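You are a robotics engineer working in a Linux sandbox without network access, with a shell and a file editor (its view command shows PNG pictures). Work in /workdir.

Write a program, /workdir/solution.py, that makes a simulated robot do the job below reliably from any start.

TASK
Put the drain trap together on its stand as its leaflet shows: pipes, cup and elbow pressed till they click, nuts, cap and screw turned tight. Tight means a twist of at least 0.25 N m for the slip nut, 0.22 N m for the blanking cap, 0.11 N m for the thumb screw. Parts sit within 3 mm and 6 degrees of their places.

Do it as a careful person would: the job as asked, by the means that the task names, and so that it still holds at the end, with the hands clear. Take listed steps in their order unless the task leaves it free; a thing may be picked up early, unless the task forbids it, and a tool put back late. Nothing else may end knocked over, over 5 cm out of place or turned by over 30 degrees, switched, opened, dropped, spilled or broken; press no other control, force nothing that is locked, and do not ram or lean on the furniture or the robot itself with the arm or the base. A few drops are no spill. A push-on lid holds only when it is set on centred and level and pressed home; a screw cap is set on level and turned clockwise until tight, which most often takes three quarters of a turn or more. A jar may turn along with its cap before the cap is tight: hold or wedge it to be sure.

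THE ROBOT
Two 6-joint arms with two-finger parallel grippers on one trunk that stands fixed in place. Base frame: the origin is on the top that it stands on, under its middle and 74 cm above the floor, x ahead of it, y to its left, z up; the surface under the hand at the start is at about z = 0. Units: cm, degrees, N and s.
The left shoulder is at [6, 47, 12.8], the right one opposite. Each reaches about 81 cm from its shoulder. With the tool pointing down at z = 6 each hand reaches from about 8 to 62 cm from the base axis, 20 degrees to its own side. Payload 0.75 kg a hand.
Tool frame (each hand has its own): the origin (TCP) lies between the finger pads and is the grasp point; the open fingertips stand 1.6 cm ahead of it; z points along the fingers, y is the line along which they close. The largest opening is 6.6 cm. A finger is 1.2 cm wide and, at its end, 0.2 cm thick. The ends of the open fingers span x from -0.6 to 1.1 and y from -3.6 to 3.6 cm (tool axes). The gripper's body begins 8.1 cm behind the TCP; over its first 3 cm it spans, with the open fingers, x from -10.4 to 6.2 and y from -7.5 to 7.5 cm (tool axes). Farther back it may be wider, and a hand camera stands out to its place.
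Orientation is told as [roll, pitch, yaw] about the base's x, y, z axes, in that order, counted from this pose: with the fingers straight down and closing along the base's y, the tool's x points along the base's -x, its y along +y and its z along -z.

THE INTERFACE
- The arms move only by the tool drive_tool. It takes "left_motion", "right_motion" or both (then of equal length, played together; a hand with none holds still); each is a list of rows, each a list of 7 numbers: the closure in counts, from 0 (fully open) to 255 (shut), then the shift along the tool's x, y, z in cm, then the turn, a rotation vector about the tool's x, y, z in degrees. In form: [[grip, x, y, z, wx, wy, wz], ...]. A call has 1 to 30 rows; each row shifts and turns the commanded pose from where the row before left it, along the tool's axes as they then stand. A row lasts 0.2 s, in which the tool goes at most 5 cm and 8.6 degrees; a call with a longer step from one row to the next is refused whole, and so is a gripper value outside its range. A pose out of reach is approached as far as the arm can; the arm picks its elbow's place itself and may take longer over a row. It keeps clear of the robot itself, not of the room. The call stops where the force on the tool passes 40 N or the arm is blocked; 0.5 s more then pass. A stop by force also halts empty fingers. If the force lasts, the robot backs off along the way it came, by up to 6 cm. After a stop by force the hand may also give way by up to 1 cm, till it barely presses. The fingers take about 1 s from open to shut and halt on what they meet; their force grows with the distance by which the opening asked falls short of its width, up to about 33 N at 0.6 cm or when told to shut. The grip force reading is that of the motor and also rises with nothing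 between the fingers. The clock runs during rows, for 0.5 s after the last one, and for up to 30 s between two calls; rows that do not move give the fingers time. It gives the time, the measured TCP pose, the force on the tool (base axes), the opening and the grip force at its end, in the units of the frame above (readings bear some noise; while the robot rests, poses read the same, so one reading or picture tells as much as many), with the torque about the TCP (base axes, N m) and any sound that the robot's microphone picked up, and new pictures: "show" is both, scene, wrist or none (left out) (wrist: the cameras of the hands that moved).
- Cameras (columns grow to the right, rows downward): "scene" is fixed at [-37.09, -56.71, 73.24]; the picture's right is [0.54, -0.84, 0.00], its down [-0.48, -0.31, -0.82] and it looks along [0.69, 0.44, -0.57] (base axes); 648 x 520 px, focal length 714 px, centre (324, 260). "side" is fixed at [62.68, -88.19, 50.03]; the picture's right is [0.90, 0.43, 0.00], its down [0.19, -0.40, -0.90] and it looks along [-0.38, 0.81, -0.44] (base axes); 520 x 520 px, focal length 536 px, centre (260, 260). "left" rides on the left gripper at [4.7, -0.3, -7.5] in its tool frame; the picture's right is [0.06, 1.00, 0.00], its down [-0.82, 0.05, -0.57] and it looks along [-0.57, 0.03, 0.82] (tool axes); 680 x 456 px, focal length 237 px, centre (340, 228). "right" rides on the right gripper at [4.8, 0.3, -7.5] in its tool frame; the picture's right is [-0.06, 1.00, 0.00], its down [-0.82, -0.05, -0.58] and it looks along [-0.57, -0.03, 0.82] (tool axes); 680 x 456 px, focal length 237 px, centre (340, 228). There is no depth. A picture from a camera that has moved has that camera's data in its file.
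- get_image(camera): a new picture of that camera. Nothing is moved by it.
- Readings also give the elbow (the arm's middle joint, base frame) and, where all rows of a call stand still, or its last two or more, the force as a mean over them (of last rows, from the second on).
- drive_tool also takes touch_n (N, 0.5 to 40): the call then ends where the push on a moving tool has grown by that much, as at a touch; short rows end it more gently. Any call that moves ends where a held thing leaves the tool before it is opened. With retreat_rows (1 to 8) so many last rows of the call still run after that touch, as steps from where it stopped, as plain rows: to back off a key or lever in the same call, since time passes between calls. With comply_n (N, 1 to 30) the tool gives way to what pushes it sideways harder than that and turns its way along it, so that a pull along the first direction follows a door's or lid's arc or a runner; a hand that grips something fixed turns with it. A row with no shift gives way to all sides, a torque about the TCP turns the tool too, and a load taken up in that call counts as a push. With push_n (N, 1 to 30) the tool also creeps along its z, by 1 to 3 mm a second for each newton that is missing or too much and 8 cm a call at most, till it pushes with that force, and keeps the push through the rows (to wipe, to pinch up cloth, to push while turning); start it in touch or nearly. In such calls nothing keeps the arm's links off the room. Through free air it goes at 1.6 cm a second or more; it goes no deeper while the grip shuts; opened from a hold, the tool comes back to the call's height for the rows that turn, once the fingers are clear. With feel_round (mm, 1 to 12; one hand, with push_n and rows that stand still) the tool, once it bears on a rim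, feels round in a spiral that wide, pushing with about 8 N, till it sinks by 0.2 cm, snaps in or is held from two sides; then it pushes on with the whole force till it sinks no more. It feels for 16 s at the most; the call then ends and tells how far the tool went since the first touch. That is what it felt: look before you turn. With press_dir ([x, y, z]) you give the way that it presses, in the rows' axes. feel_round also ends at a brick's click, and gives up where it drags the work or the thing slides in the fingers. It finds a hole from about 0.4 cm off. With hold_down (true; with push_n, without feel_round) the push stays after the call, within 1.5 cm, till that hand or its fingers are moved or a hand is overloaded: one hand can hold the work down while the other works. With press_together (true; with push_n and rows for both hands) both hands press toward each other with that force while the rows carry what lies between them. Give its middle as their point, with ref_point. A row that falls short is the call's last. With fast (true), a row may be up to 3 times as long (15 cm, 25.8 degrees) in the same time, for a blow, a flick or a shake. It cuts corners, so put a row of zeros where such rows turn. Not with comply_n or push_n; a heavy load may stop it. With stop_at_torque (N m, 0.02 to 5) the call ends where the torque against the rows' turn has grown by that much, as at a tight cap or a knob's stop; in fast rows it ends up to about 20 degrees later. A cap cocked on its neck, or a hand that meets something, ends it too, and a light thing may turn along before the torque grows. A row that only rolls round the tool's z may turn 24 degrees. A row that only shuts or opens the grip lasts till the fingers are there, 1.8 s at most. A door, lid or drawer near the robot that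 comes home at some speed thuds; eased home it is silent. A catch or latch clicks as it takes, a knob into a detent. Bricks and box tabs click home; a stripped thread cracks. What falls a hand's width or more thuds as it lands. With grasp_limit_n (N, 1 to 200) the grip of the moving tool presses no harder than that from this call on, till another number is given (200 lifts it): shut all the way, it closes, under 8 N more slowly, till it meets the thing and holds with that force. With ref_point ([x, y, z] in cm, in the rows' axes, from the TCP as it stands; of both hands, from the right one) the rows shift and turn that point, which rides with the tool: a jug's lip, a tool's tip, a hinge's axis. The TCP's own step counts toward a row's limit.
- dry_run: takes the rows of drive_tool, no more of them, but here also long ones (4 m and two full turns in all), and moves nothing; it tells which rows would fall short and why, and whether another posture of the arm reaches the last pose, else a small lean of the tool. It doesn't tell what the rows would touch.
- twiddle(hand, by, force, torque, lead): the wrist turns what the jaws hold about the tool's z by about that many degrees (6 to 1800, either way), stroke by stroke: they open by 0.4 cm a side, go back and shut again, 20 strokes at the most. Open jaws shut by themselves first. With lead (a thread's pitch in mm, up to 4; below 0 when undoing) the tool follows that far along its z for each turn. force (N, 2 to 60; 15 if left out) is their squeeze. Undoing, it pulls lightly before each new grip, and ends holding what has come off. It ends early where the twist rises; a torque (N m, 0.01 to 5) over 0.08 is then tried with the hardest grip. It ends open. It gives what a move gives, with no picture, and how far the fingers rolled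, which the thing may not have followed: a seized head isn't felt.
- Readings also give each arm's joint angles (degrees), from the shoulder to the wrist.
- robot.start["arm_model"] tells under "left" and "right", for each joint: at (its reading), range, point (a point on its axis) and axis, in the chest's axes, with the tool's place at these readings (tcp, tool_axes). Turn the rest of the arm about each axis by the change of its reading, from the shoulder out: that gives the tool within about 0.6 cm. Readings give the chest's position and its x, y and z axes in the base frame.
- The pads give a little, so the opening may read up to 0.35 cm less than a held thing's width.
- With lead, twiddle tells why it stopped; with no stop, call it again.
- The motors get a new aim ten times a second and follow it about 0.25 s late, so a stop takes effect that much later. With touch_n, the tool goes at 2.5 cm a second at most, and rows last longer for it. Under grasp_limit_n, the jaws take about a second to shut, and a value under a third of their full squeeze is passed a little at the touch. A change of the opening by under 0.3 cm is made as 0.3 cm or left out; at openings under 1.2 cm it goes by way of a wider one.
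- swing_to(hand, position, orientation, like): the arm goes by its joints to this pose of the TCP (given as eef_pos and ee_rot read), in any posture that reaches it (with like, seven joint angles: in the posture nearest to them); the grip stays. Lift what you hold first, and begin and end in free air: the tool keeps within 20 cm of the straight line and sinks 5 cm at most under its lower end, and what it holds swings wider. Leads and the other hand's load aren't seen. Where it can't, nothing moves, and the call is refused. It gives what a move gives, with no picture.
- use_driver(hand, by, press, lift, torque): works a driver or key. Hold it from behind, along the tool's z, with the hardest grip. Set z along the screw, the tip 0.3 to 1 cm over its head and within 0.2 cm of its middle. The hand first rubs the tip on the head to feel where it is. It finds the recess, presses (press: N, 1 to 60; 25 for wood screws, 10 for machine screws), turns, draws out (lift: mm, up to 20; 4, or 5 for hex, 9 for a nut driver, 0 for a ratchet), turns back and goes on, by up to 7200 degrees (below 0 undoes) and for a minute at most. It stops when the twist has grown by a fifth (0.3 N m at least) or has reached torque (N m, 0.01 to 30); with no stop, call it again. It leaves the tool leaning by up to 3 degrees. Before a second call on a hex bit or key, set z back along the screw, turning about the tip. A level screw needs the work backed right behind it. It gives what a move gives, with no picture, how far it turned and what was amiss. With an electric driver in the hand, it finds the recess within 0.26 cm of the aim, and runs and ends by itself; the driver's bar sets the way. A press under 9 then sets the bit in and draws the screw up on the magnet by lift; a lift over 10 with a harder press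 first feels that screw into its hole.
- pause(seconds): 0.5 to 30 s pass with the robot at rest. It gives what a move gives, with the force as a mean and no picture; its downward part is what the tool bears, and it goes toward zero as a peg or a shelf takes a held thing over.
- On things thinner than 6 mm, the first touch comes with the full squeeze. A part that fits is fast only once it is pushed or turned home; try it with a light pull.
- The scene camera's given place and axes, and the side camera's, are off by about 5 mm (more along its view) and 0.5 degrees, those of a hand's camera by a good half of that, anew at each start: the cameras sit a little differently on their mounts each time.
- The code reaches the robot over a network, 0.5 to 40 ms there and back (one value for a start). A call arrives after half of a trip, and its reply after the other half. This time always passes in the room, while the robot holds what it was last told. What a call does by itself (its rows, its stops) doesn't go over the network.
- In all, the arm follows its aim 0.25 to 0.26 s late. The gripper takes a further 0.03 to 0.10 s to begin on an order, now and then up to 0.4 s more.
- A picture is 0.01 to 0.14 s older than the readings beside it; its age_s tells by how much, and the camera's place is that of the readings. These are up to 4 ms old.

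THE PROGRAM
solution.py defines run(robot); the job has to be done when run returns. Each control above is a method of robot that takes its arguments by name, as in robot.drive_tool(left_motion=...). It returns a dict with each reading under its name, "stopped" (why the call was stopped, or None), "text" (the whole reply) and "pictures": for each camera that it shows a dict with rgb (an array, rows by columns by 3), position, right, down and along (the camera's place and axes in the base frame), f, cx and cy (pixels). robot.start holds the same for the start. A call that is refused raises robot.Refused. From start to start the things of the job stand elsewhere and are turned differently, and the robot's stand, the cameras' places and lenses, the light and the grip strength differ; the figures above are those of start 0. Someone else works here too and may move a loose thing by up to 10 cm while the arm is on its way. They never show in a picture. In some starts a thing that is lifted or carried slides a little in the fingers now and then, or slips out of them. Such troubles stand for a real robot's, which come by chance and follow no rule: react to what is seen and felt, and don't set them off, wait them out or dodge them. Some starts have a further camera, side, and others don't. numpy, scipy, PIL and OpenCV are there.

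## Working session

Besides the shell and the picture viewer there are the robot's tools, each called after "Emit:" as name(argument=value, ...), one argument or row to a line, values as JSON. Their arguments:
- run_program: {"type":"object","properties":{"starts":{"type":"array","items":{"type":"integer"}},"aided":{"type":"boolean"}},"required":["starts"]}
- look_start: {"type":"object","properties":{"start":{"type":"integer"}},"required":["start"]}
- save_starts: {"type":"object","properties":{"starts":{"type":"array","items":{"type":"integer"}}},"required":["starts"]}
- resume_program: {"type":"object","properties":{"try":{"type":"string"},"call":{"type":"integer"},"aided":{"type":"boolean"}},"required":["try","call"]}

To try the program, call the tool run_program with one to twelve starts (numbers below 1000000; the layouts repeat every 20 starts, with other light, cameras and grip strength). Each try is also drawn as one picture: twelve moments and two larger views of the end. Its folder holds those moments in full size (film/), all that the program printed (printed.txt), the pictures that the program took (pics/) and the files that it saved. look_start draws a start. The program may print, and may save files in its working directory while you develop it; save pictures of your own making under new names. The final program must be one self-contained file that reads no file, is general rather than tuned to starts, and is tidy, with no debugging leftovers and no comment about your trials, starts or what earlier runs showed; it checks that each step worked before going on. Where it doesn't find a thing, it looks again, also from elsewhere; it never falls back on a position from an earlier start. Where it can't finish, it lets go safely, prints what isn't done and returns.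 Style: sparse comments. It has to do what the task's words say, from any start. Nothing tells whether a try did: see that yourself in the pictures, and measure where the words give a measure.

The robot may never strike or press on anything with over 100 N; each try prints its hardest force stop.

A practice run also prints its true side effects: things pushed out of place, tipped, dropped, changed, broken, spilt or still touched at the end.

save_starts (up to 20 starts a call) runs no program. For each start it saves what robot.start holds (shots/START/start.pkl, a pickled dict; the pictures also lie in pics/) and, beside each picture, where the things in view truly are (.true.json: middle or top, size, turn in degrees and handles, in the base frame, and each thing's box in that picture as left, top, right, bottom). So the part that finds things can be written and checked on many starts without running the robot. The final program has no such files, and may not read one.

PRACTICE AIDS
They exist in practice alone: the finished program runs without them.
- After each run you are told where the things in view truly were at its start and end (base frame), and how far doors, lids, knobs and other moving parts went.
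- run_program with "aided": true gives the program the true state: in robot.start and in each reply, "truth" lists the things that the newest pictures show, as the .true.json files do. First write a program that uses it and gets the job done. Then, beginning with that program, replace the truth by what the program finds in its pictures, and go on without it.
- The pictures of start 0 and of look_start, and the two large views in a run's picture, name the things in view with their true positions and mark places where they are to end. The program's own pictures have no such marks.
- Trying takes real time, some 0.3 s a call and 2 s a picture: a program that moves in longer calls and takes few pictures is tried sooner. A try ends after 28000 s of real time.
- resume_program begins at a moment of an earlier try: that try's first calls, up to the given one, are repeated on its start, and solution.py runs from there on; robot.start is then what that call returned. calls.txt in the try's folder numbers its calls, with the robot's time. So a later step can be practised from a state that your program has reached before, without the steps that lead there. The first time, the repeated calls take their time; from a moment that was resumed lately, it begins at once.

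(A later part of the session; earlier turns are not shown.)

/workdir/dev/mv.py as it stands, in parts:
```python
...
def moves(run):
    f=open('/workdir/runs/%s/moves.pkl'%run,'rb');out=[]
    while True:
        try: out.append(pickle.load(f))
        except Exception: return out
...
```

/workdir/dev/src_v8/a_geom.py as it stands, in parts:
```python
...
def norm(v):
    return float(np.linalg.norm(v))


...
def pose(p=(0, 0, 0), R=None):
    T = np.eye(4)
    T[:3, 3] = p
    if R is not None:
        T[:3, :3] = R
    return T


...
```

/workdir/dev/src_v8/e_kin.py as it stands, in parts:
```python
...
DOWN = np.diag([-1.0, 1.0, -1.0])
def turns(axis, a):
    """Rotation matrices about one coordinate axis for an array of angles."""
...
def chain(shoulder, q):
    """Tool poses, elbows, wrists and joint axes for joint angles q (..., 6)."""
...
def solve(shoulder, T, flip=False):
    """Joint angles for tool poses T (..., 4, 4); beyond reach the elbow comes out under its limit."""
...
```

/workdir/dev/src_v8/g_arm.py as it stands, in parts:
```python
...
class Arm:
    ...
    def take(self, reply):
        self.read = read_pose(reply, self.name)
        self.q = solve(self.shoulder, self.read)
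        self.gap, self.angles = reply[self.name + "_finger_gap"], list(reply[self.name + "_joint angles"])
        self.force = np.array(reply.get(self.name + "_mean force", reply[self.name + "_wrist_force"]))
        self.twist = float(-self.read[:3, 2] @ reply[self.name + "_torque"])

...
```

```bash
cd /workdir; cat > dev/sing.py <<'EOF'
import pickle,glob,sys,numpy as np
g={};src=''.join(open(f).read() for f in sorted(glob.glob('/workdir/src/[a-e]_*.py')));exec(src,g);chain=g['chain']
np.set_printoptions(precision=2,suppress=True,linewidth=200)
def load(f):
    f=open(f,'rb')
    while True:
        try: yield pickle.load(f)
        except EOFError: return
R=[]
for f in glob.glob('runs/%s_*/moves.pkl'%sys.argv[1]):
    for m in load(f):
        if m['o'].get('touching') or m['stopped'] or not m['rest'] or len(m['path'])>6: continue
        A,B=chain(np.zeros(3),np.array([m['q1'],m['path'][-1]]))[0]
        R.append((np.degrees(m['path'][-1][2]),np.linalg.norm((A-B)[:2,3]),abs((A-B)[2,3]),np.degrees(m['q1'][2]-m['path'][-1][2]),B[2,3]+12.8,np.degrees(m['slack'][2])))
R=np.array(R)
for lo,hi in ((20,29),(29,31),(31,33),(33,36),(36,40),(40,45),(45,55),(55,75),(75,140)):
  for z in ((0,12),(12,40)):
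    r=R[(R[:,0]>lo)&(R[:,0]<=hi)&(R[:,4]>z[0])&(R[:,4]<z[1])]
    if len(r)>2: print(lo,hi,z,len(r),'xy',np.percentile(r[:,1],[50,90]),'z',np.percentile(r[:,2],[50,90]),'elbow err',np.percentile(r[:,3],[10,50,90]),'slack %.2f'%np.median(r[:,5]))
EOF
python3 dev/sing.py 042
```

```text
20 29 (12, 40) 22 xy [0.1  0.22] z [0.2 0.5] elbow err [-2.35 -0.77  0.03] slack 0.67
29 31 (12, 40) 148 xy [0.12 0.24] z [0.19 0.57] elbow err [-1.72 -0.47  0.63] slack 0.62
31 33 (0, 12) 3 xy [0.27 0.28] z [0.66 1.02] elbow err [-1.55  0.43  0.5 ] slack -0.12
31 33 (12, 40) 49 xy [0.11 0.23] z [0.1 0.6] elbow err [-1.47 -0.31  0.72] slack 0.23
33 36 (0, 12) 13 xy [0.1  0.18] z [0.18 0.36] elbow err [-0.57  0.32  1.03] slack -0.40
33 36 (12, 40) 69 xy [0.08 0.2 ] z [0.16 0.42] elbow err [-0.79 -0.07  0.7 ] slack 0.00
36 40 (0, 12) 22 xy [0.12 0.2 ] z [0.14 0.36] elbow err [-0.92 -0.13  0.81] slack 0.00
36 40 (12, 40) 100 xy [0.09 0.18] z [0.12 0.4 ] elbow err [-0.68  0.05  0.73] slack 0.00
40 45 (0, 12) 35 xy [0.12 0.24] z [0.14 0.54] elbow err [-0.62 -0.08  0.61] slack 0.04
40 45 (12, 40) 453 xy [0.08 0.17] z [0.12 0.34] elbow err [-0.71 -0.09  0.55] slack 0.16
45 55 (0, 12) 133 xy [0.09 0.18] z [0.15 0.36] elbow err [-0.49 -0.05  0.59] slack 0.12
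45 55 (12, 40) 680 xy [0.08 0.19] z [0.1  0.28] elbow err [-0.72 -0.01  0.45] slack 0.17
55 75 (0, 12) 385 xy [0.09 0.19] z [0.1  0.28] elbow err [-0.43 -0.03  0.42] slack 0.11
55 75 (12, 40) 610 xy [0.08 0.17] z [0.09 0.27] elbow err [-0.52 -0.    0.37] slack 0.01
75 140 (0, 12) 736 xy [0.09 0.17] z [0.1  0.23] elbow err [-0.28  0.    0.27] slack 0.03
75 140 (12, 40) 559 xy [0.09 0.63] z [0.09 0.47] elbow err [-0.35 -0.02  0.28] slack 0.03
```

```bash
cd /workdir; cat > dev/sing2.py <<'EOF'
import pickle,glob,sys,numpy as np
g={};src=''.join(open(f).read() for f in sorted(glob.glob('/workdir/src/[a-e]_*.py')));exec(src,g);globals().update(g)
np.set_printoptions(precision=2,suppress=True,linewidth=200)
def load(f):
    f=open(f,'rb')
    while True:
        try: yield pickle.load(f)
        except EOFError: return
R=[]
for f in glob.glob('runs/0[34]*/calls.pkl'):
    last={}
    for c in load(f):
        p=last.get(c['h']);last[c['h']]=c
        if not p or c['rows']!=2 or abs(c['finger_gap']-p['finger_gap'])<.5 or c['eef_pos'][2]<15: continue
        r,pi,y=np.radians(c['ee_rot']);T=pose(c['eef_pos'],turns(2,y)@turns(1,pi)@turns(0,r)@DOWN)
        q=solve(np.array([6,47 if c['h']=='left' else -47,12.8]),T)
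        R.append((np.degrees(q[2]),abs(c['eef_pos'][2]-p['eef_pos'][2]),np.linalg.norm(np.subtract(c['eef_pos'],p['eef_pos'])[:2])))
R=np.array(R)
for lo,hi in ((20,27),(27,29),(29,31),(31,33),(33,35),(35,37),(37,40),(40,45),(45,55),(55,75),(75,140)):
    r=R[(R[:,0]>lo)&(R[:,0]<=hi)]
    if len(r): print(lo,hi,len(r),'dz',np.percentile(r[:,1],[25,50,75,90]),'dxy',np.percentile(r[:,2],[25,50,90]))
EOF
python3 dev/sing2.py
```

```text
20 27 11 dz [0.02 0.14 0.26 0.32] dxy [0.05 0.06 0.22]
27 29 10 dz [0.04 0.08 0.16 0.3 ] dxy [0.02 0.07 0.22]
29 31 22 dz [0.01 0.04 0.29 0.39] dxy [0.02 0.06 0.12]
31 33 26 dz [0.02 0.04 0.07 0.26] dxy [0.01 0.03 0.12]
33 35 8 dz [0.02 0.06 0.1  0.14] dxy [0.05 0.07 0.11]
35 37 10 dz [0.02 0.05 0.13 0.16] dxy [0.01 0.03 0.07]
37 40 59 dz [0.01 0.03 0.09 0.23] dxy [0.01 0.03 0.07]
40 45 145 dz [0.01 0.02 0.08 0.13] dxy [0.01 0.04 0.11]
45 55 272 dz [0.01 0.02 0.05 0.18] dxy [0.01 0.04 0.1 ]
55 75 231 dz [0.01 0.02 0.04 0.13] dxy [0.02 0.04 0.12]
75 140 126 dz [0.01 0.03 0.1  0.15] dxy [0.02 0.05 0.15]
```

```bash
cd /workdir; grep -h "snug" runs/042_*/log.txt | cut -d' ' -f3- | sed 's/  */ /g; s/0\././g' | cut -c1-90; awk '/step done slip nut/{c++} c>=4' runs/042_start51/log.txt | grep -v "^#[0-9]* \(hold\|down\|eased\|spot\|TRUE found\|pegged\|options\|TRUE step\)" | cut -c1-170 | head -95
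```

```text
[.04 .26 .26 .36 .34]
[.15 .16 .24 .3 .24 .31 .29 .28 .32 .32 .3 .35 .33 .38]
[.16 .34 .29 .33 .4 ]
[.06 .15 .15 .13 .19 .19 .19 .2 ]
[.06 .15 .15 .18 .17 .17 .23 .2 .24 .25 .32 .28 .33 .35]
[.25 .34 .06 .09 .06 .06 .09 .09 .09 .1 .09 .12 .14 .13]
[.02 .33 .34 .37 .42]
[.08 .23 .31 .32 .36 .37]
[.13 .11 .11 .06 .11 .07 .1 .1 .09 .11 .15 .16 .12 .14]
[.1 .18 .17 .19 .18 .2 .23]
[.08 .26 .32 .36]
[.17 .43 .48]
[-.01 .32 .31 .34 .33 .09 -. .06 .05 .04 .04 .04 .08 .08]
[.11 .08 .1 .08 .1 .07 .09 .14 .1 .16 .16 .12 .16 .15]
[.09 .28 .31 .31 .36]
[.02 .32 .3 .3 .38 .4 ]
[.08 .28 .31 .34 .44]
[.09 .14 .11 .16 .16 .13 .2 .14 .21 .19 .19 .23]
[.1 .24 .25 .27 .33 .28 .33 .27 .34 .32]
[.16 .29 .29 .31 .31 .37 .39]
[.07 .24 .29 .34 .22 .28 .3 .29 .27 .32 .32 .32 .3 .35]
[.07 .2 .25 .3 .3 .41]
[.01 .3 .34 .51]
[.06 .24 .31 .31 .33 .33 .09 .09 .1 .06 .08 .08 .08 .09]
[.13 .17 .16 .2 .15 .16 .24]
[.06 .29 .41]
[.18 .27 .29 .3 .29 .37 .37]
[.13 .29 .31 .34 .38 .44]
[.12 .13 .15 .07 .13 .17 .19 .18 .17 .14 .13 .12 .16 .16]
[.05 .29 .32 .39]
[.1 .29 .31 .29 .34 .38]
[.04 .33 .29 .38 .41]
[.14 .14 .12 .14 .15 .17 .18 .23 .22]
[.13 .3 .32 .34]
[.22 .22 .2 .24 .28 .29 .35 .38]
[.18 .23 .21 .27 .28 .26 .36 .31 .32 .32 .36 .36 .43]
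[.12 .14 .15 .19 .17 .16 .15 .2 .22 .23]
[.08 .28 .27 .29 .35 .36]
[.09 .29 .27 .26 .38 .35]
[.11 .26 .26 .35 .37]
[.05 .1 .1 .13 .14 .13 .09 .14 .19 .16 .16 .21 .16 .19]
[.1 .24 .28 .26 .23 .33 .36]
[.1 .24 .34 .34 .42]
[.13 .18 .23 .18 .22 .22 .28 .29 .32 .36 .36]
[.08 .08 .1 .08 .12 .1 .14 .16 .12 .12 .16 .2 .19 .18]
[.05 .31 .29 .31 .38]
[.1 .29 .32 .34 .39]
[.08 .29 .33 .31 .36 .42]
[.12 .17 .13 .15 .15 .19 .13 .14 .13 .11 .11 .12 .07 .07]
== step done slip nut at t 961 cpu 70
#661 watch left waste cup sure 0.00 score 0.73 n206 [ 0.22 -0.11  0.07] [ 0.6 -0.2  0. ]
#661 confirm 37.24 37.17
#663 watch left waste cup sure 0.00 score 0.70 n230 [-0.04  0.01 -0.07] [ 0.3 -0.3 -0. ]
#663 confirm 36.28 36.18
#666 grab 0.11 5.29 5.34 F 33.0 0.0
#668 TRUE held waste cup [16.5 22.9  7.4] tilt 0 yaw 95.00 believed [16.71 22.9   7.39] tilt 0
#671 host long pipe sure 0.45 score 0.40 n111 [ 0.03  0.   -0.03]
#682 pressed 15 [ 0.02  0.22 -0.02] [ 0.7 -0.7 -0.3] [-1.3 -4.   5.6] 1
#683 pressed 19 [ 0.01  0.23 -0.03] [ 0.8 -1.  -0.2] [  2.7 -12.5  18.7] 1
#684 pressed 23 [ 0.01  0.24 -0.03] [ 1.  -1.4 -0.2] [  3.7 -18.3  24.9] 1
#685 pressed 27 [-0.    0.32 -0.15] [ 1.4 -1.6 -0.5] [  5.6 -22.1  28.9] 1
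   #686 t1000 drive_tool : stopped in row 2 (left hand): the force on the tool passed its limit at 40 N (the readings are from after the stop)
#686 pressed 31 [ 0.02  0.47 -0.33] [ 1.8 -1.7 -0.3] [-3.1  4.  -0.1] 1
   #687 t1002 drive_tool : heard: pop | stopped in row 5 (left hand): the force on the tool passed its limit at 40 N (the readings are from after the stop)
#690 TRUE !down waste cup [-0.4  1.3 18.6] tilt 6 yaw 110.00 believed [-0.01  1.77 18.21] tilt 4
#694 spy left waste cup sure 0.58 score 0.62 n206 17.01 [-0.03 -0.    0.32] 1.22
#694 TRUE put waste cup [-0.3  0.9 18.3] tilt 0 yaw 110.00 believed [-0.03  1.07 18.39] tilt 1
#705 pressed 15 [-0.04 -0.04 -0.04] [-0.2  0.2 -0. ] [ 2.6  4.7 15.2] 2
   #706 t1026 drive_tool : heard: snap
#706 pressed 19 [-0.13 -0.13 -0.18] [-0.1  0.1  0. ] [ 3.1  7.6 20.1] 1
#707 pressed 23 [-0.15 -0.14 -0.19] [-0.1  0.1  0. ] [ 0.6  1.8 18.7] 1
   #708 t1028 drive_tool : heard: snap
#708 pressed 27 [-0.15 -0.1  -0.25] [-0.1  0.1 -0.1] [ 3.6  7.1 25.5] 0
#709 TRUE !home waste cup [-0.3  0.9 18. ] tilt 0 yaw 111.00 believed [-0.03  1.07 18.07] tilt 0
#712 spy right waste cup sure 0.54 score 0.55 n178 13.26 [-0.03  0.04  0.1 ] 0.57
== step done waste cup at t 1032 cpu 73
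#714 watch right outlet elbow sure 0.63 score 0.44 n162 [0.16 0.08 0.02] [ 0.3 -0.  -0. ]
#714 confirm 18.98 18.95
#717 watch right outlet elbow sure 0.57 score 0.49 n199 [0.02 0.01 0.01] [-0.1 -0.  -0. ]
#717 confirm 20.86 20.87
#722 grab 0.15 3.28 3.52 F 0.1 33.0
#724 exchange 6.40 9
#729 watch left outlet elbow sure 0.51 score 0.57 n193 [ 0.01 -0.01  0.01] [ 1.1  0.  -0.1]
#731 watch left outlet elbow sure 0.49 score 0.59 n229 [ 0.01  0.05 -0.02] [0. 0. 0.]
#733 grab 0.12 2.84 3.00 F 33.0 33.0
#738 exchange 5.91 13
#745 watch right outlet elbow sure 0.33 score 0.55 n150 [-0.08 -0.05 -0.24] [-1.   0.1 -0.1]
#747 watch right outlet elbow sure 0.42 score 0.58 n189 [-0.05  0.01 -0.12] [ 0.4 -0.4  0.2]
#749 grab 0.03 3.35 3.52 F 33.7 33.4
#754 TRUE held outlet elbow [-15.5   0.6  11. ] tilt 38 yaw 65.00 believed [-15.73   0.04  11.03] tilt 38 yaw 65.8
#759 host short pipe sure 0.55 score 0.40 n153 [-0.02 -0.   -0.03]
#771 pressed 15 [-0.    0.01 -0.04] [ 0.  -0.  -0.1] [ 4.9  5.1 12.4] 1
#772 pressed 19 [ 0.    0.   -0.08] [ 0.1 -0.1 -0.1] [ 6.2  8.4 22.2] 1
   #773 t1149 drive_tool : heard: snap
#773 pressed 23 [-0.01  0.02 -0.15] [ 0.3 -0.2 -0.1] [ 7.4 11.3 22.8] 0
#777 TRUE !down outlet elbow [-0.3 -8.3 16.2] tilt 1 yaw -90.00 believed [ 0.04 -7.39 16.2 ] tilt 1 yaw -89.8
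   #778 t1152 drive_tool : heard: pop
   #779 t1154 drive_tool : heard: snap
#781 spy right outlet elbow sure 0.58 score 0.49 n210 8.11 [0.04 0.07 0.01] 0.79
#781 TRUE put outlet elbow [-0.3 -8.3 16.2] tilt 0 yaw -90.00 believed [ 0.04 -7.39 16.26] tilt 1 yaw -89.8
== step done outlet elbow at t 1156 cpu 78
#785 watch left waste gasket sure 0.71 score 0.61 n126 [0.04 0.06 0.  ] [-3.8  5.3 -0. ]
#785 confirm 12.07 8.20
#787 watch left waste gasket sure 0.75 score 0.64 n120 [-0.01  0.02 -0.05] [ 0.8  0.1 -0.1]
#787 confirm 10.42 6.66
#791 grab 0.06 0.54 0.80 F 14.2 0.0
#793 slid [0.08 0.01 0.25] [ 0.8 -8.7  0.3]
#799 watch left waste gasket sure 0.54 score 0.71 n124 [0.15 0.11 0.16] [-3.1 -1.7 -0. ]
#803 watch right waste gasket sure 0.55 score 0.51 n154 [ 0.19 -0.18  0.1 ] [ 3.   2.7 -0.1]
#803 confirm 12.97 12.76
#805 watch right waste gasket sure 0.59 score 0.46 n134 [ 0.01 -0.01 -0.02] [ 0.4 -0.1 -0. ]
#805 confirm 8.20 8.21
#811 grab 0.09 0.58 0.80 F 0.1 13.6
#813 TRUE held waste gasket [-12.2   8.2   4.6] tilt 0 yaw -46.00 believed [-12.06   8.19   4.77] tilt 2
#816 host waste cup sure 0.60 score 0.58 n228 [ 0.   -0.    0.01]
#832 set -0.03 0.04 0.14
#833 TRUE !down waste gasket [-0.3  0.9 20.3] tilt 3 yaw -60.00 believed [ 0.02  1.04 20.3 ] tilt 0
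   #835 t1229 drive_tool : heard: pop
#837 spy right waste gasket sure 0.51 score 0.68 n128 9.20 [0.04 0.   0.04] 1.79
#837 TRUE put waste gasket [-0.3  0.9 20.2] tilt 0 yaw -61.00 believed [ 0.04  1.07 20.19] tilt 2
#837 TRUE centre [0.04 0.   0.  ] waste gasket [-0.3  0.9 20.2] tilt 0 yaw -61.00 believed [ 0.04  1.07 20.19] tilt 2
== step done waste gasket at t 1231 cpu 80
#839 spy right waste cup sure 0.61 score 0.60 n150 -12.99 [ 0.01 -0.    0.09] 0.49
#841 spy right waste cup sure 0.54 score 0.55 n140 -17.12 [ 0.01 -0.02  0.16] 1.11
#843 spy right waste cup sure 0.60 score 0.57 n139 -22.74 [-0.   -0.01  0.16] 1.17
#907 watch left waste cup sure 0.00 score 0.22 n235 [-0.02  0.11  0.02] [-2.2 -0.1 -4.5]
#907 confirm -1.73 3.77
#907 TRUE TROUBLE the waste cup does not lie as it did waste cup unknown [-0.3  0.9 18.2] 
#1034 watch left waste cup sure 0.69 score 0.25 n254 [ 0.13  1.55 -0.1 ] [-4.7 -1.4  2.1]
#1034 confirm -4.05 -0.18
#1034 TRUE TROUBLE the waste cup does not lie as it did waste cup unknown [-0.3  0.9 18.2] 
#1096 watch right waste cup sure 0.00 score 0.13 n264 [0.55 1.01 0.03] [ 2.4  2.7 -6.2]
#1096 confirm -8.08 -1.25
#1096 TRUE TROUBLE the waste cup does not lie as it did waste cup unknown [-0.3  0.9 18.2] 
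#1103 spy left blanking cap sure 0.51 score 0.53 n127 4.66 [0.   0.01 0.03] 0.40
#1106 spy right waste gasket sure 0.52 score 0.77 n174 17.41 [ 0.   -0.02  0.01] 1.45
#1108 spy right outlet elbow sure 0.44 score 0.50 n223 6.26 [ 0.01  0.04 -0.05] 0.71
#1232 watch right waste cup sure 0.00 score 0.21 n234 [-0.36  0.99  0.  ] [ 4.6  2.4 -3.1]
#1232 confirm -3.92 0.98
#1232 TRUE TROUBLE the waste cup does not lie as it did waste cup unknown [-0.3  0.9 18.2] 
   #1332 t2091 drive_tool : right hand out of reach, approached as far as the arm can: row 24 (row 24: the arm would meet the robot's body; short by 0.5 cm and 0.0 degree
   #1344 t2110 drive_tool : right hand out of reach, approached as far as the arm can: row 1 (row 1: the arm is stretched; short by 1.1 cm and 1.0 degrees)
#1428 spy right waste cup sure 0.57 score 0.55 n159 12.59 [ 0.01 -0.03  0.17] 0.79
#1436 pressed 15 [-0.06 -0.11  0.01] [-0. -0.  0.] [ 4.   8.2 18.9] 1
```

```bash
cd /workdir; ls; wc -l src/*.py; cat src/g_arm.py
```

```text
dev
pics
runs
shots
show_true.py
solution.py
src
start0
v
   113 src/a_geom.py
   176 src/b_shapes.py
   186 src/c_fit.py
    57 src/d_hand.py
    60 src/e_kin.py
   137 src/f_parts.py
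   268 src/g_arm.py
   181 src/h_cell.py
   281 src/i_find.py
   168 src/j_plan.py
   179 src/k_handle.py
   389 src/l_fit.py
   142 src/m_job.py
  2337 total


# ---------------------------------------------------------------- one arm

FRICTION = np.array([0.16, 1.09, 0.41, 0.14, 0.22, 0.22]) * DEG
SAG = np.array([0, 0.028, 0.0134, 0.036, 0.0187, 0]) * DEG      # for each cm of the hand's lever
STIFFNESS = np.array([4300, 26500, 22700, 1000, 3700, 1000])    # N cm / rad
WANDER = np.r_[np.ones(3) * 0.05, np.ones(3) * 0.12 * DEG]
OPEN, REACH = 6.6, 59.8


def read_pose(reply, hand):
    roll, pitch, yaw = np.array(reply[hand + "_ee_rot"]) * DEG
    return pose(reply[hand + "_eef_pos"], turns(2, yaw) @ turns(1, pitch) @ turns(0, roll) @ DOWN)


def counts(gap):
    return float(np.clip(255 * (1 - gap / OPEN), 0, 255))


class Ears:
    """Counts how often a push fit snaps home or pops open, and notes when something has fallen."""

    def __init__(self):
        self.snaps, self.pops, self.alarm = 0, 0, False

    def hear(self, reply):
        sounds = " ".join(re.findall(r"heard: (.*)", reply["text"]))
        self.snaps += sounds.count("snap")
        self.pops += sounds.count("pop")
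        self.alarm |= "thud" in sounds or "crack" in sounds
        return reply


class Arm:
    """Drives one arm in the stand's frame, and learns from its camera how its readings are off."""

    def __init__(self, robot, name, ears):
        self.robot, self.name, self.ears, self.side = robot, name, ears, 1 if name == "left" else -1
        start = robot.start
        self.shoulder = np.round(np.add(start["chest position"], start["arm_model"][name]["point"][1]), 1)
        self.take(start)
        self.reset_aim()
        self.grip, self.opening, self.held, self.width = counts(self.gap), OPEN, None, 0.0
        self.given_mount = inv(self.read) @ View(start["pictures"][name]).T
        self.mount, self.mount_spread = self.given_mount, spread(0.25, 0.25)
        # joint zeros, the shoulder's place, and a lasting and a passing error of the tool
        self.state = np.r_[np.zeros(6), self.shoulder, np.zeros(12)]
        self.doubt = np.diag(np.r_[np.array([1.2, 1, 1, 2.5, 2.5, 2.5]) * DEG, 1.4, 1.4, 0.3, 0.1, 0.1, 0.1, np.ones(3) * 0.3 * DEG, WANDER] ** 2)
        self.seen_at, self.wood = self.read, None

    def take(self, reply):
        self.read = read_pose(reply, self.name)
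        self.q = solve(self.shoulder, self.read)
        self.gap, self.angles = reply[self.name + "_finger_gap"], list(reply[self.name + "_joint angles"])
        self.force = np.array(reply.get(self.name + "_mean force", reply[self.name + "_wrist_force"]))
        self.twist = float(-self.read[:3, 2] @ reply[self.name + "_torque"])

    def hold(self, part, in_hand):
        self.held, self.width, part.in_hand = part, self.gap, in_hand

    @property
    def joints(self):
        return self.q + self.state[:6]

    @property
    def tool(self):
        return self.forward(self.joints)

    def tip(self):
        d = self.state[9:15] + self.state[15:]
        return pose(d[:3], rot(d[3:]))

    def forward(self, joints):
        return chain(self.state[6:9], joints)[0] @ self.tip()

    def inverse(self, T):
        return solve(self.state[6:9], T @ inv(self.tip()))

    def room(self, joints):
        """How far the joints are from their limits; below zero they are out of reach."""
        q = joints - self.state[:6]
        return np.minimum(q - LIMITS[:, 0], LIMITS[:, 1] - q).min(-1)

    def within_reach(self, T):
        wrist = apply(T, (0, 0, -WRIST)) - self.state[6:9]
        return shifted(T, wrist * (min(1, REACH / norm(wrist)) - 1))

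    def leaned(self, T, point=(0, 0, 1)):
        """The pose T, leaning about a point of the tool as far as it takes to be within reach."""
        centre = apply(T, point)
        axis = unit(cross(apply(T, (0, 0, -WRIST)) - centre, self.state[6:9] - centre))
        for lean in np.arange(0, 30, 0.5) * DEG:
            L = twist(np.r_[0, 0, 0, axis * lean], centre) @ T
            if norm(apply(L, (0, 0, -WRIST)) - self.state[6:9]) < REACH:
                break
        return L

    def learn_mount(self, picture):
        view = View(picture, self.mount)
        view.gap = self.gap
        fit = search([view], finger_edges, np.eye(4), self.mount_spread)
        if fit.score > 0.45:
            self.mount, self.mount_spread = inv(fit.T) @ self.mount, fit.C + spread(0.02, 0.03)

    def look(self, landmarks, blockers, picture=None):
        """A picture whose camera pose is fitted to the landmarks; view.sure is the quality of that fit."""
        picture = picture or self.ears.hear(self.robot.get_image(camera=self.name))["pictures"][self.name]
        self.read = View(picture).T @ inv(self.given_mount)
        self.q = solve(self.shoulder, self.read)
        way, turn = apart(self.read, self.seen_at)
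        self.seen_at, keep = self.read, math.exp(-way / 10 - turn / 0.5)
        fade = np.r_[np.ones(15), np.ones(6) * keep]
        fade_in = np.r_[np.ones(6) * 0.03 * DEG, np.zeros(9), WANDER] ** 2 * (1.1 - keep * keep)
        self.state, self.doubt = self.state * fade, self.doubt * np.outer(fade, fade) + np.diag(fade_in)
        tool = self.tool
        view, centre = hand_view(picture, self.mount, tool, self.gap), pose(tool[:3, 3])
        axes = np.kron(np.eye(2), tool[:3, :3])
        F = np.hstack([jacobian(self.state[6:9], self.joints), np.eye(6)[:, :3], axes, axes])
        C = F @ self.doubt @ F.T
        rough = np.trace(C[3:, 3:]) > (1.2 * DEG) ** 2

        def edges_of(_, T):
            return view.edges(place_all(landmarks, T @ inv(centre)), place_all(blockers, T @ inv(centre)) + near, 4.0)

        near = place(self.held.shapes, tool @ self.held.in_hand) if self.held else []
        fit = search([view], edges_of, centre, C + spread(0.05, 0.2), 8000 if rough else 600, 6 if rough else 2)
        view.picture, view.sure = picture, fit.score if fit.count > 25 else 0.0
        if view.sure > (0.42 if rough else 0.3):
            before = np.linalg.inv(C + spread(0.05, 0.2))
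            d = untwist(inv(fit.T @ inv(centre)), tool[:3, 3])
            gained = np.linalg.inv(fit.C) - before
            mix = self.doubt @ F.T @ np.linalg.inv(np.eye(6) + gained @ C)
            self.state = self.state + mix @ np.linalg.solve(fit.C, d)
            self.doubt = self.doubt - mix @ gained @ F @ self.doubt
            for _ in range(2):
                rest = untwist(twist(F @ mix @ np.linalg.solve(fit.C, d), tool[:3, 3]) @ tool @ inv(self.tool), tool[:3, 3])
                self.state = self.state + self.doubt @ F.T @ np.linalg.solve(F @ self.doubt @ F.T, rest)
            view.T = self.tool @ self.mount
        return view

    def loosen(self, times=1):
        """Allows for the stand's having been pushed or turned a little."""
        B = np.zeros((len(self.state), 3))
        B[6, 0] = B[7, 1] = 0.12
        B[[0, 6, 7], 2] = np.array([1, -self.state[7], self.state[6]]) * 0.3 * DEG
        self.doubt = self.doubt + times ** 2 * B @ B.T

    def send(self, rows, **options):
        for i in range(0, len(rows), 30):
            reply = self.robot.drive_tool(**{self.name + "_motion": np.array(rows[i:i + 30], float).tolist()}, **options)
            self.take(self.ears.hear(reply))
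            lost = self.held and ("left the tool" in reply["text"] or self.gap < 0.4 * self.width)
            short = any(float(way) > 0.7 or float(turn) > 2.5 for way, turn in re.findall(r"short by ([\d.]+) cm and ([\d.]+) deg", reply["text"]))
            if lost or short or reply["stopped"] or "push_n" in options:
                self.reset_aim()
                break
        if lost:
            part, self.held = self.held, None
            part.T = part.T if part.placed else None
            raise Trouble("the %s has slipped out of the fingers" % part.name)
        if short:
            self.fix_aim()
            raise Trouble("the %s arm falls short of its aim" % self.name)
        return reply

    def reset_aim(self):
        self.aim, self.slack, self.adrift = self.q.copy(), np.zeros(6), True

    def poise(self, q, push=0):
        """The aim that holds the joints at q against the arm's weight, and pushes down with that force."""
        load = push * levers(self.shoulder, q + self.state[:6], (0.25, 0, 1.3))
        return q + self.slack + SAG * levers(self.shoulder, q, -8 * EZ) - load / STIFFNESS

    def fix_aim(self):
        """After a stop the commanded pose is known only roughly; a swing to it makes it exact again."""
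        if self.adrift:
            self.slack = np.zeros(6)
            aim = self.poise(self.q)
            T = chain(self.shoulder, aim)[0]
            R = T[:3, :3] @ DOWN
            angles = math.atan2(R[2, 1], R[2, 2]), -math.asin(R[2, 0]), math.atan2(R[1, 0], R[0, 0])
            try:
                reply = self.robot.swing_to(hand=self.name, position=T[:3, 3].tolist(), orientation=[a / DEG for a in angles], like=self.angles)
            except self.robot.Refused:
                return
            self.take(self.ears.hear(reply))
            self.aim, self.adrift = self.q.copy() if reply["stopped"] else aim, bool(reply["stopped"])

    def rows(self, aims):
        rows = []
        poses = chain(self.shoulder, np.vstack([self.aim, aims]))[0]
        for A, B in zip(poses, poses[1:]):
            step = inv(A) @ B
            d = np.r_[step[:3, 3], rotvec(step[:3, :3]) / DEG]
            n = int(max(norm(d[:3]) / 4.9, norm(d[3:]) / 8.5)) + 1
            rows += [[self.grip, *(rot(-i / n * d[3:] * DEG) @ d[:3] / n), *(d[3:] / n)] for i in range(n)]
        self.aim = aims[-1]
        return rows

    def follow(self, path, rest=0, touching=False, **options):
        """Drives through joint angles, a row each, leading every joint by its friction."""
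        path = np.asarray(path) - self.state[:6]
        lead, aims, was = self.aim - self.poise(self.q), [], self.q
        for step, aim in zip(np.diff(path, axis=0, prepend=[was]), self.poise(path)):
            lead = np.clip(lead + step * FRICTION / (0.06 * DEG), -FRICTION, FRICTION)
            aims.append(aim + lead)
        reply = self.send(self.rows(np.array(aims)) + [[self.grip] + [0] * 6] * rest, **options)
        if touching or reply["stopped"]:
            return reply
        lag = self.aim - self.poise(self.q)
        moved = ((self.q - was) * lead > 0) & (np.abs(self.q - was) > 0.15 * DEG) & (np.abs(lead) > 0.9 * FRICTION)
        amiss = lag - np.where(moved, lead, np.clip(lag, -FRICTION, FRICTION))
        most = (2 if self.adrift else 0.7) * DEG
        self.slack = np.clip(self.slack + np.where(np.abs(amiss) > FRICTION, 0.7, 0.4) * amiss, -most, most)
        return reply

    def line(self, T, step=1.5):
        """Joint angles along the straight way to T, eased in and out."""
        now = self.tool
        way, turn = apart(now, T)
        n = int(max(way / step, turn / (5 * DEG))) + 2
        d = untwist(T @ inv(now), now[:3, 3])
        return self.inverse(np.array([twist(d * s, now[:3, 3]) @ now for s in eased(n)]))

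    def glide(self, T, step=1.5, **options):
        path = self.line(T, step)
        if self.room(path).min() < -4 * DEG:
            raise Trouble("out of reach")
        return self.follow(path, **options)

    def settle(self, T, within=0.1, point=(0, 0, 0), scale=(1, 1, 1), tries=4):
        """Glides till a point of the tool is near its place."""
        for _ in range(tries):
            off = norm((apply(T, point) - apply(self.tool, point)) * scale)
            if off < within and apart(T, self.tool)[1] < 1.2 * DEG:
                break
            self.glide(T, rest=1)
        return norm((apply(T, point) - apply(self.tool, point)) * scale)

    def roll(self, degrees, step, **options):
        count = max(math.ceil(abs(degrees) / step), 1)
        self.aim = self.aim + [0, 0, 0, 0, 0, degrees * DEG]
        return self.send([[self.grip, 0, 0, 0, 0, 0, degrees / count]] * count + [[self.grip] + [0] * 6] * 2, **options)

    def bear(self, T, push, **options):
        """Keeps the pose T and pushes down by the joints that carry the force, so that the hand does not tilt."""
        aim = self.poise(self.inverse(T) - self.state[:6], push)
        return self.send(self.rows(np.linspace(self.aim, aim, int(np.abs(aim - self.aim).max() / (0.6 * DEG)) + 2)[1:]), **options)

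    def jump(self, T):
        self.send(self.rows(self.poise(self.inverse(T) - self.state[:6])[None]))

    def relax(self):
        self.bear(self.tool, 0)

    def feel_round(self, force):
        self.send([[self.grip] + [0] * 6] * 12, push_n=force, press_dir=(-self.tool[2, :3]).tolist(), feel_round=3)
        self.fix_aim()

    def fingers(self, gap, limit=200):
        self.grip = counts(gap)
        return self.send([[self.grip] + [0] * 6] * 2, grasp_limit_n=limit)


def eased(n):
    s = np.arange(1, n + 1) / n
    return s - 0.7 * np.sin(2 * math.pi * s) / (2 * math.pi)
```

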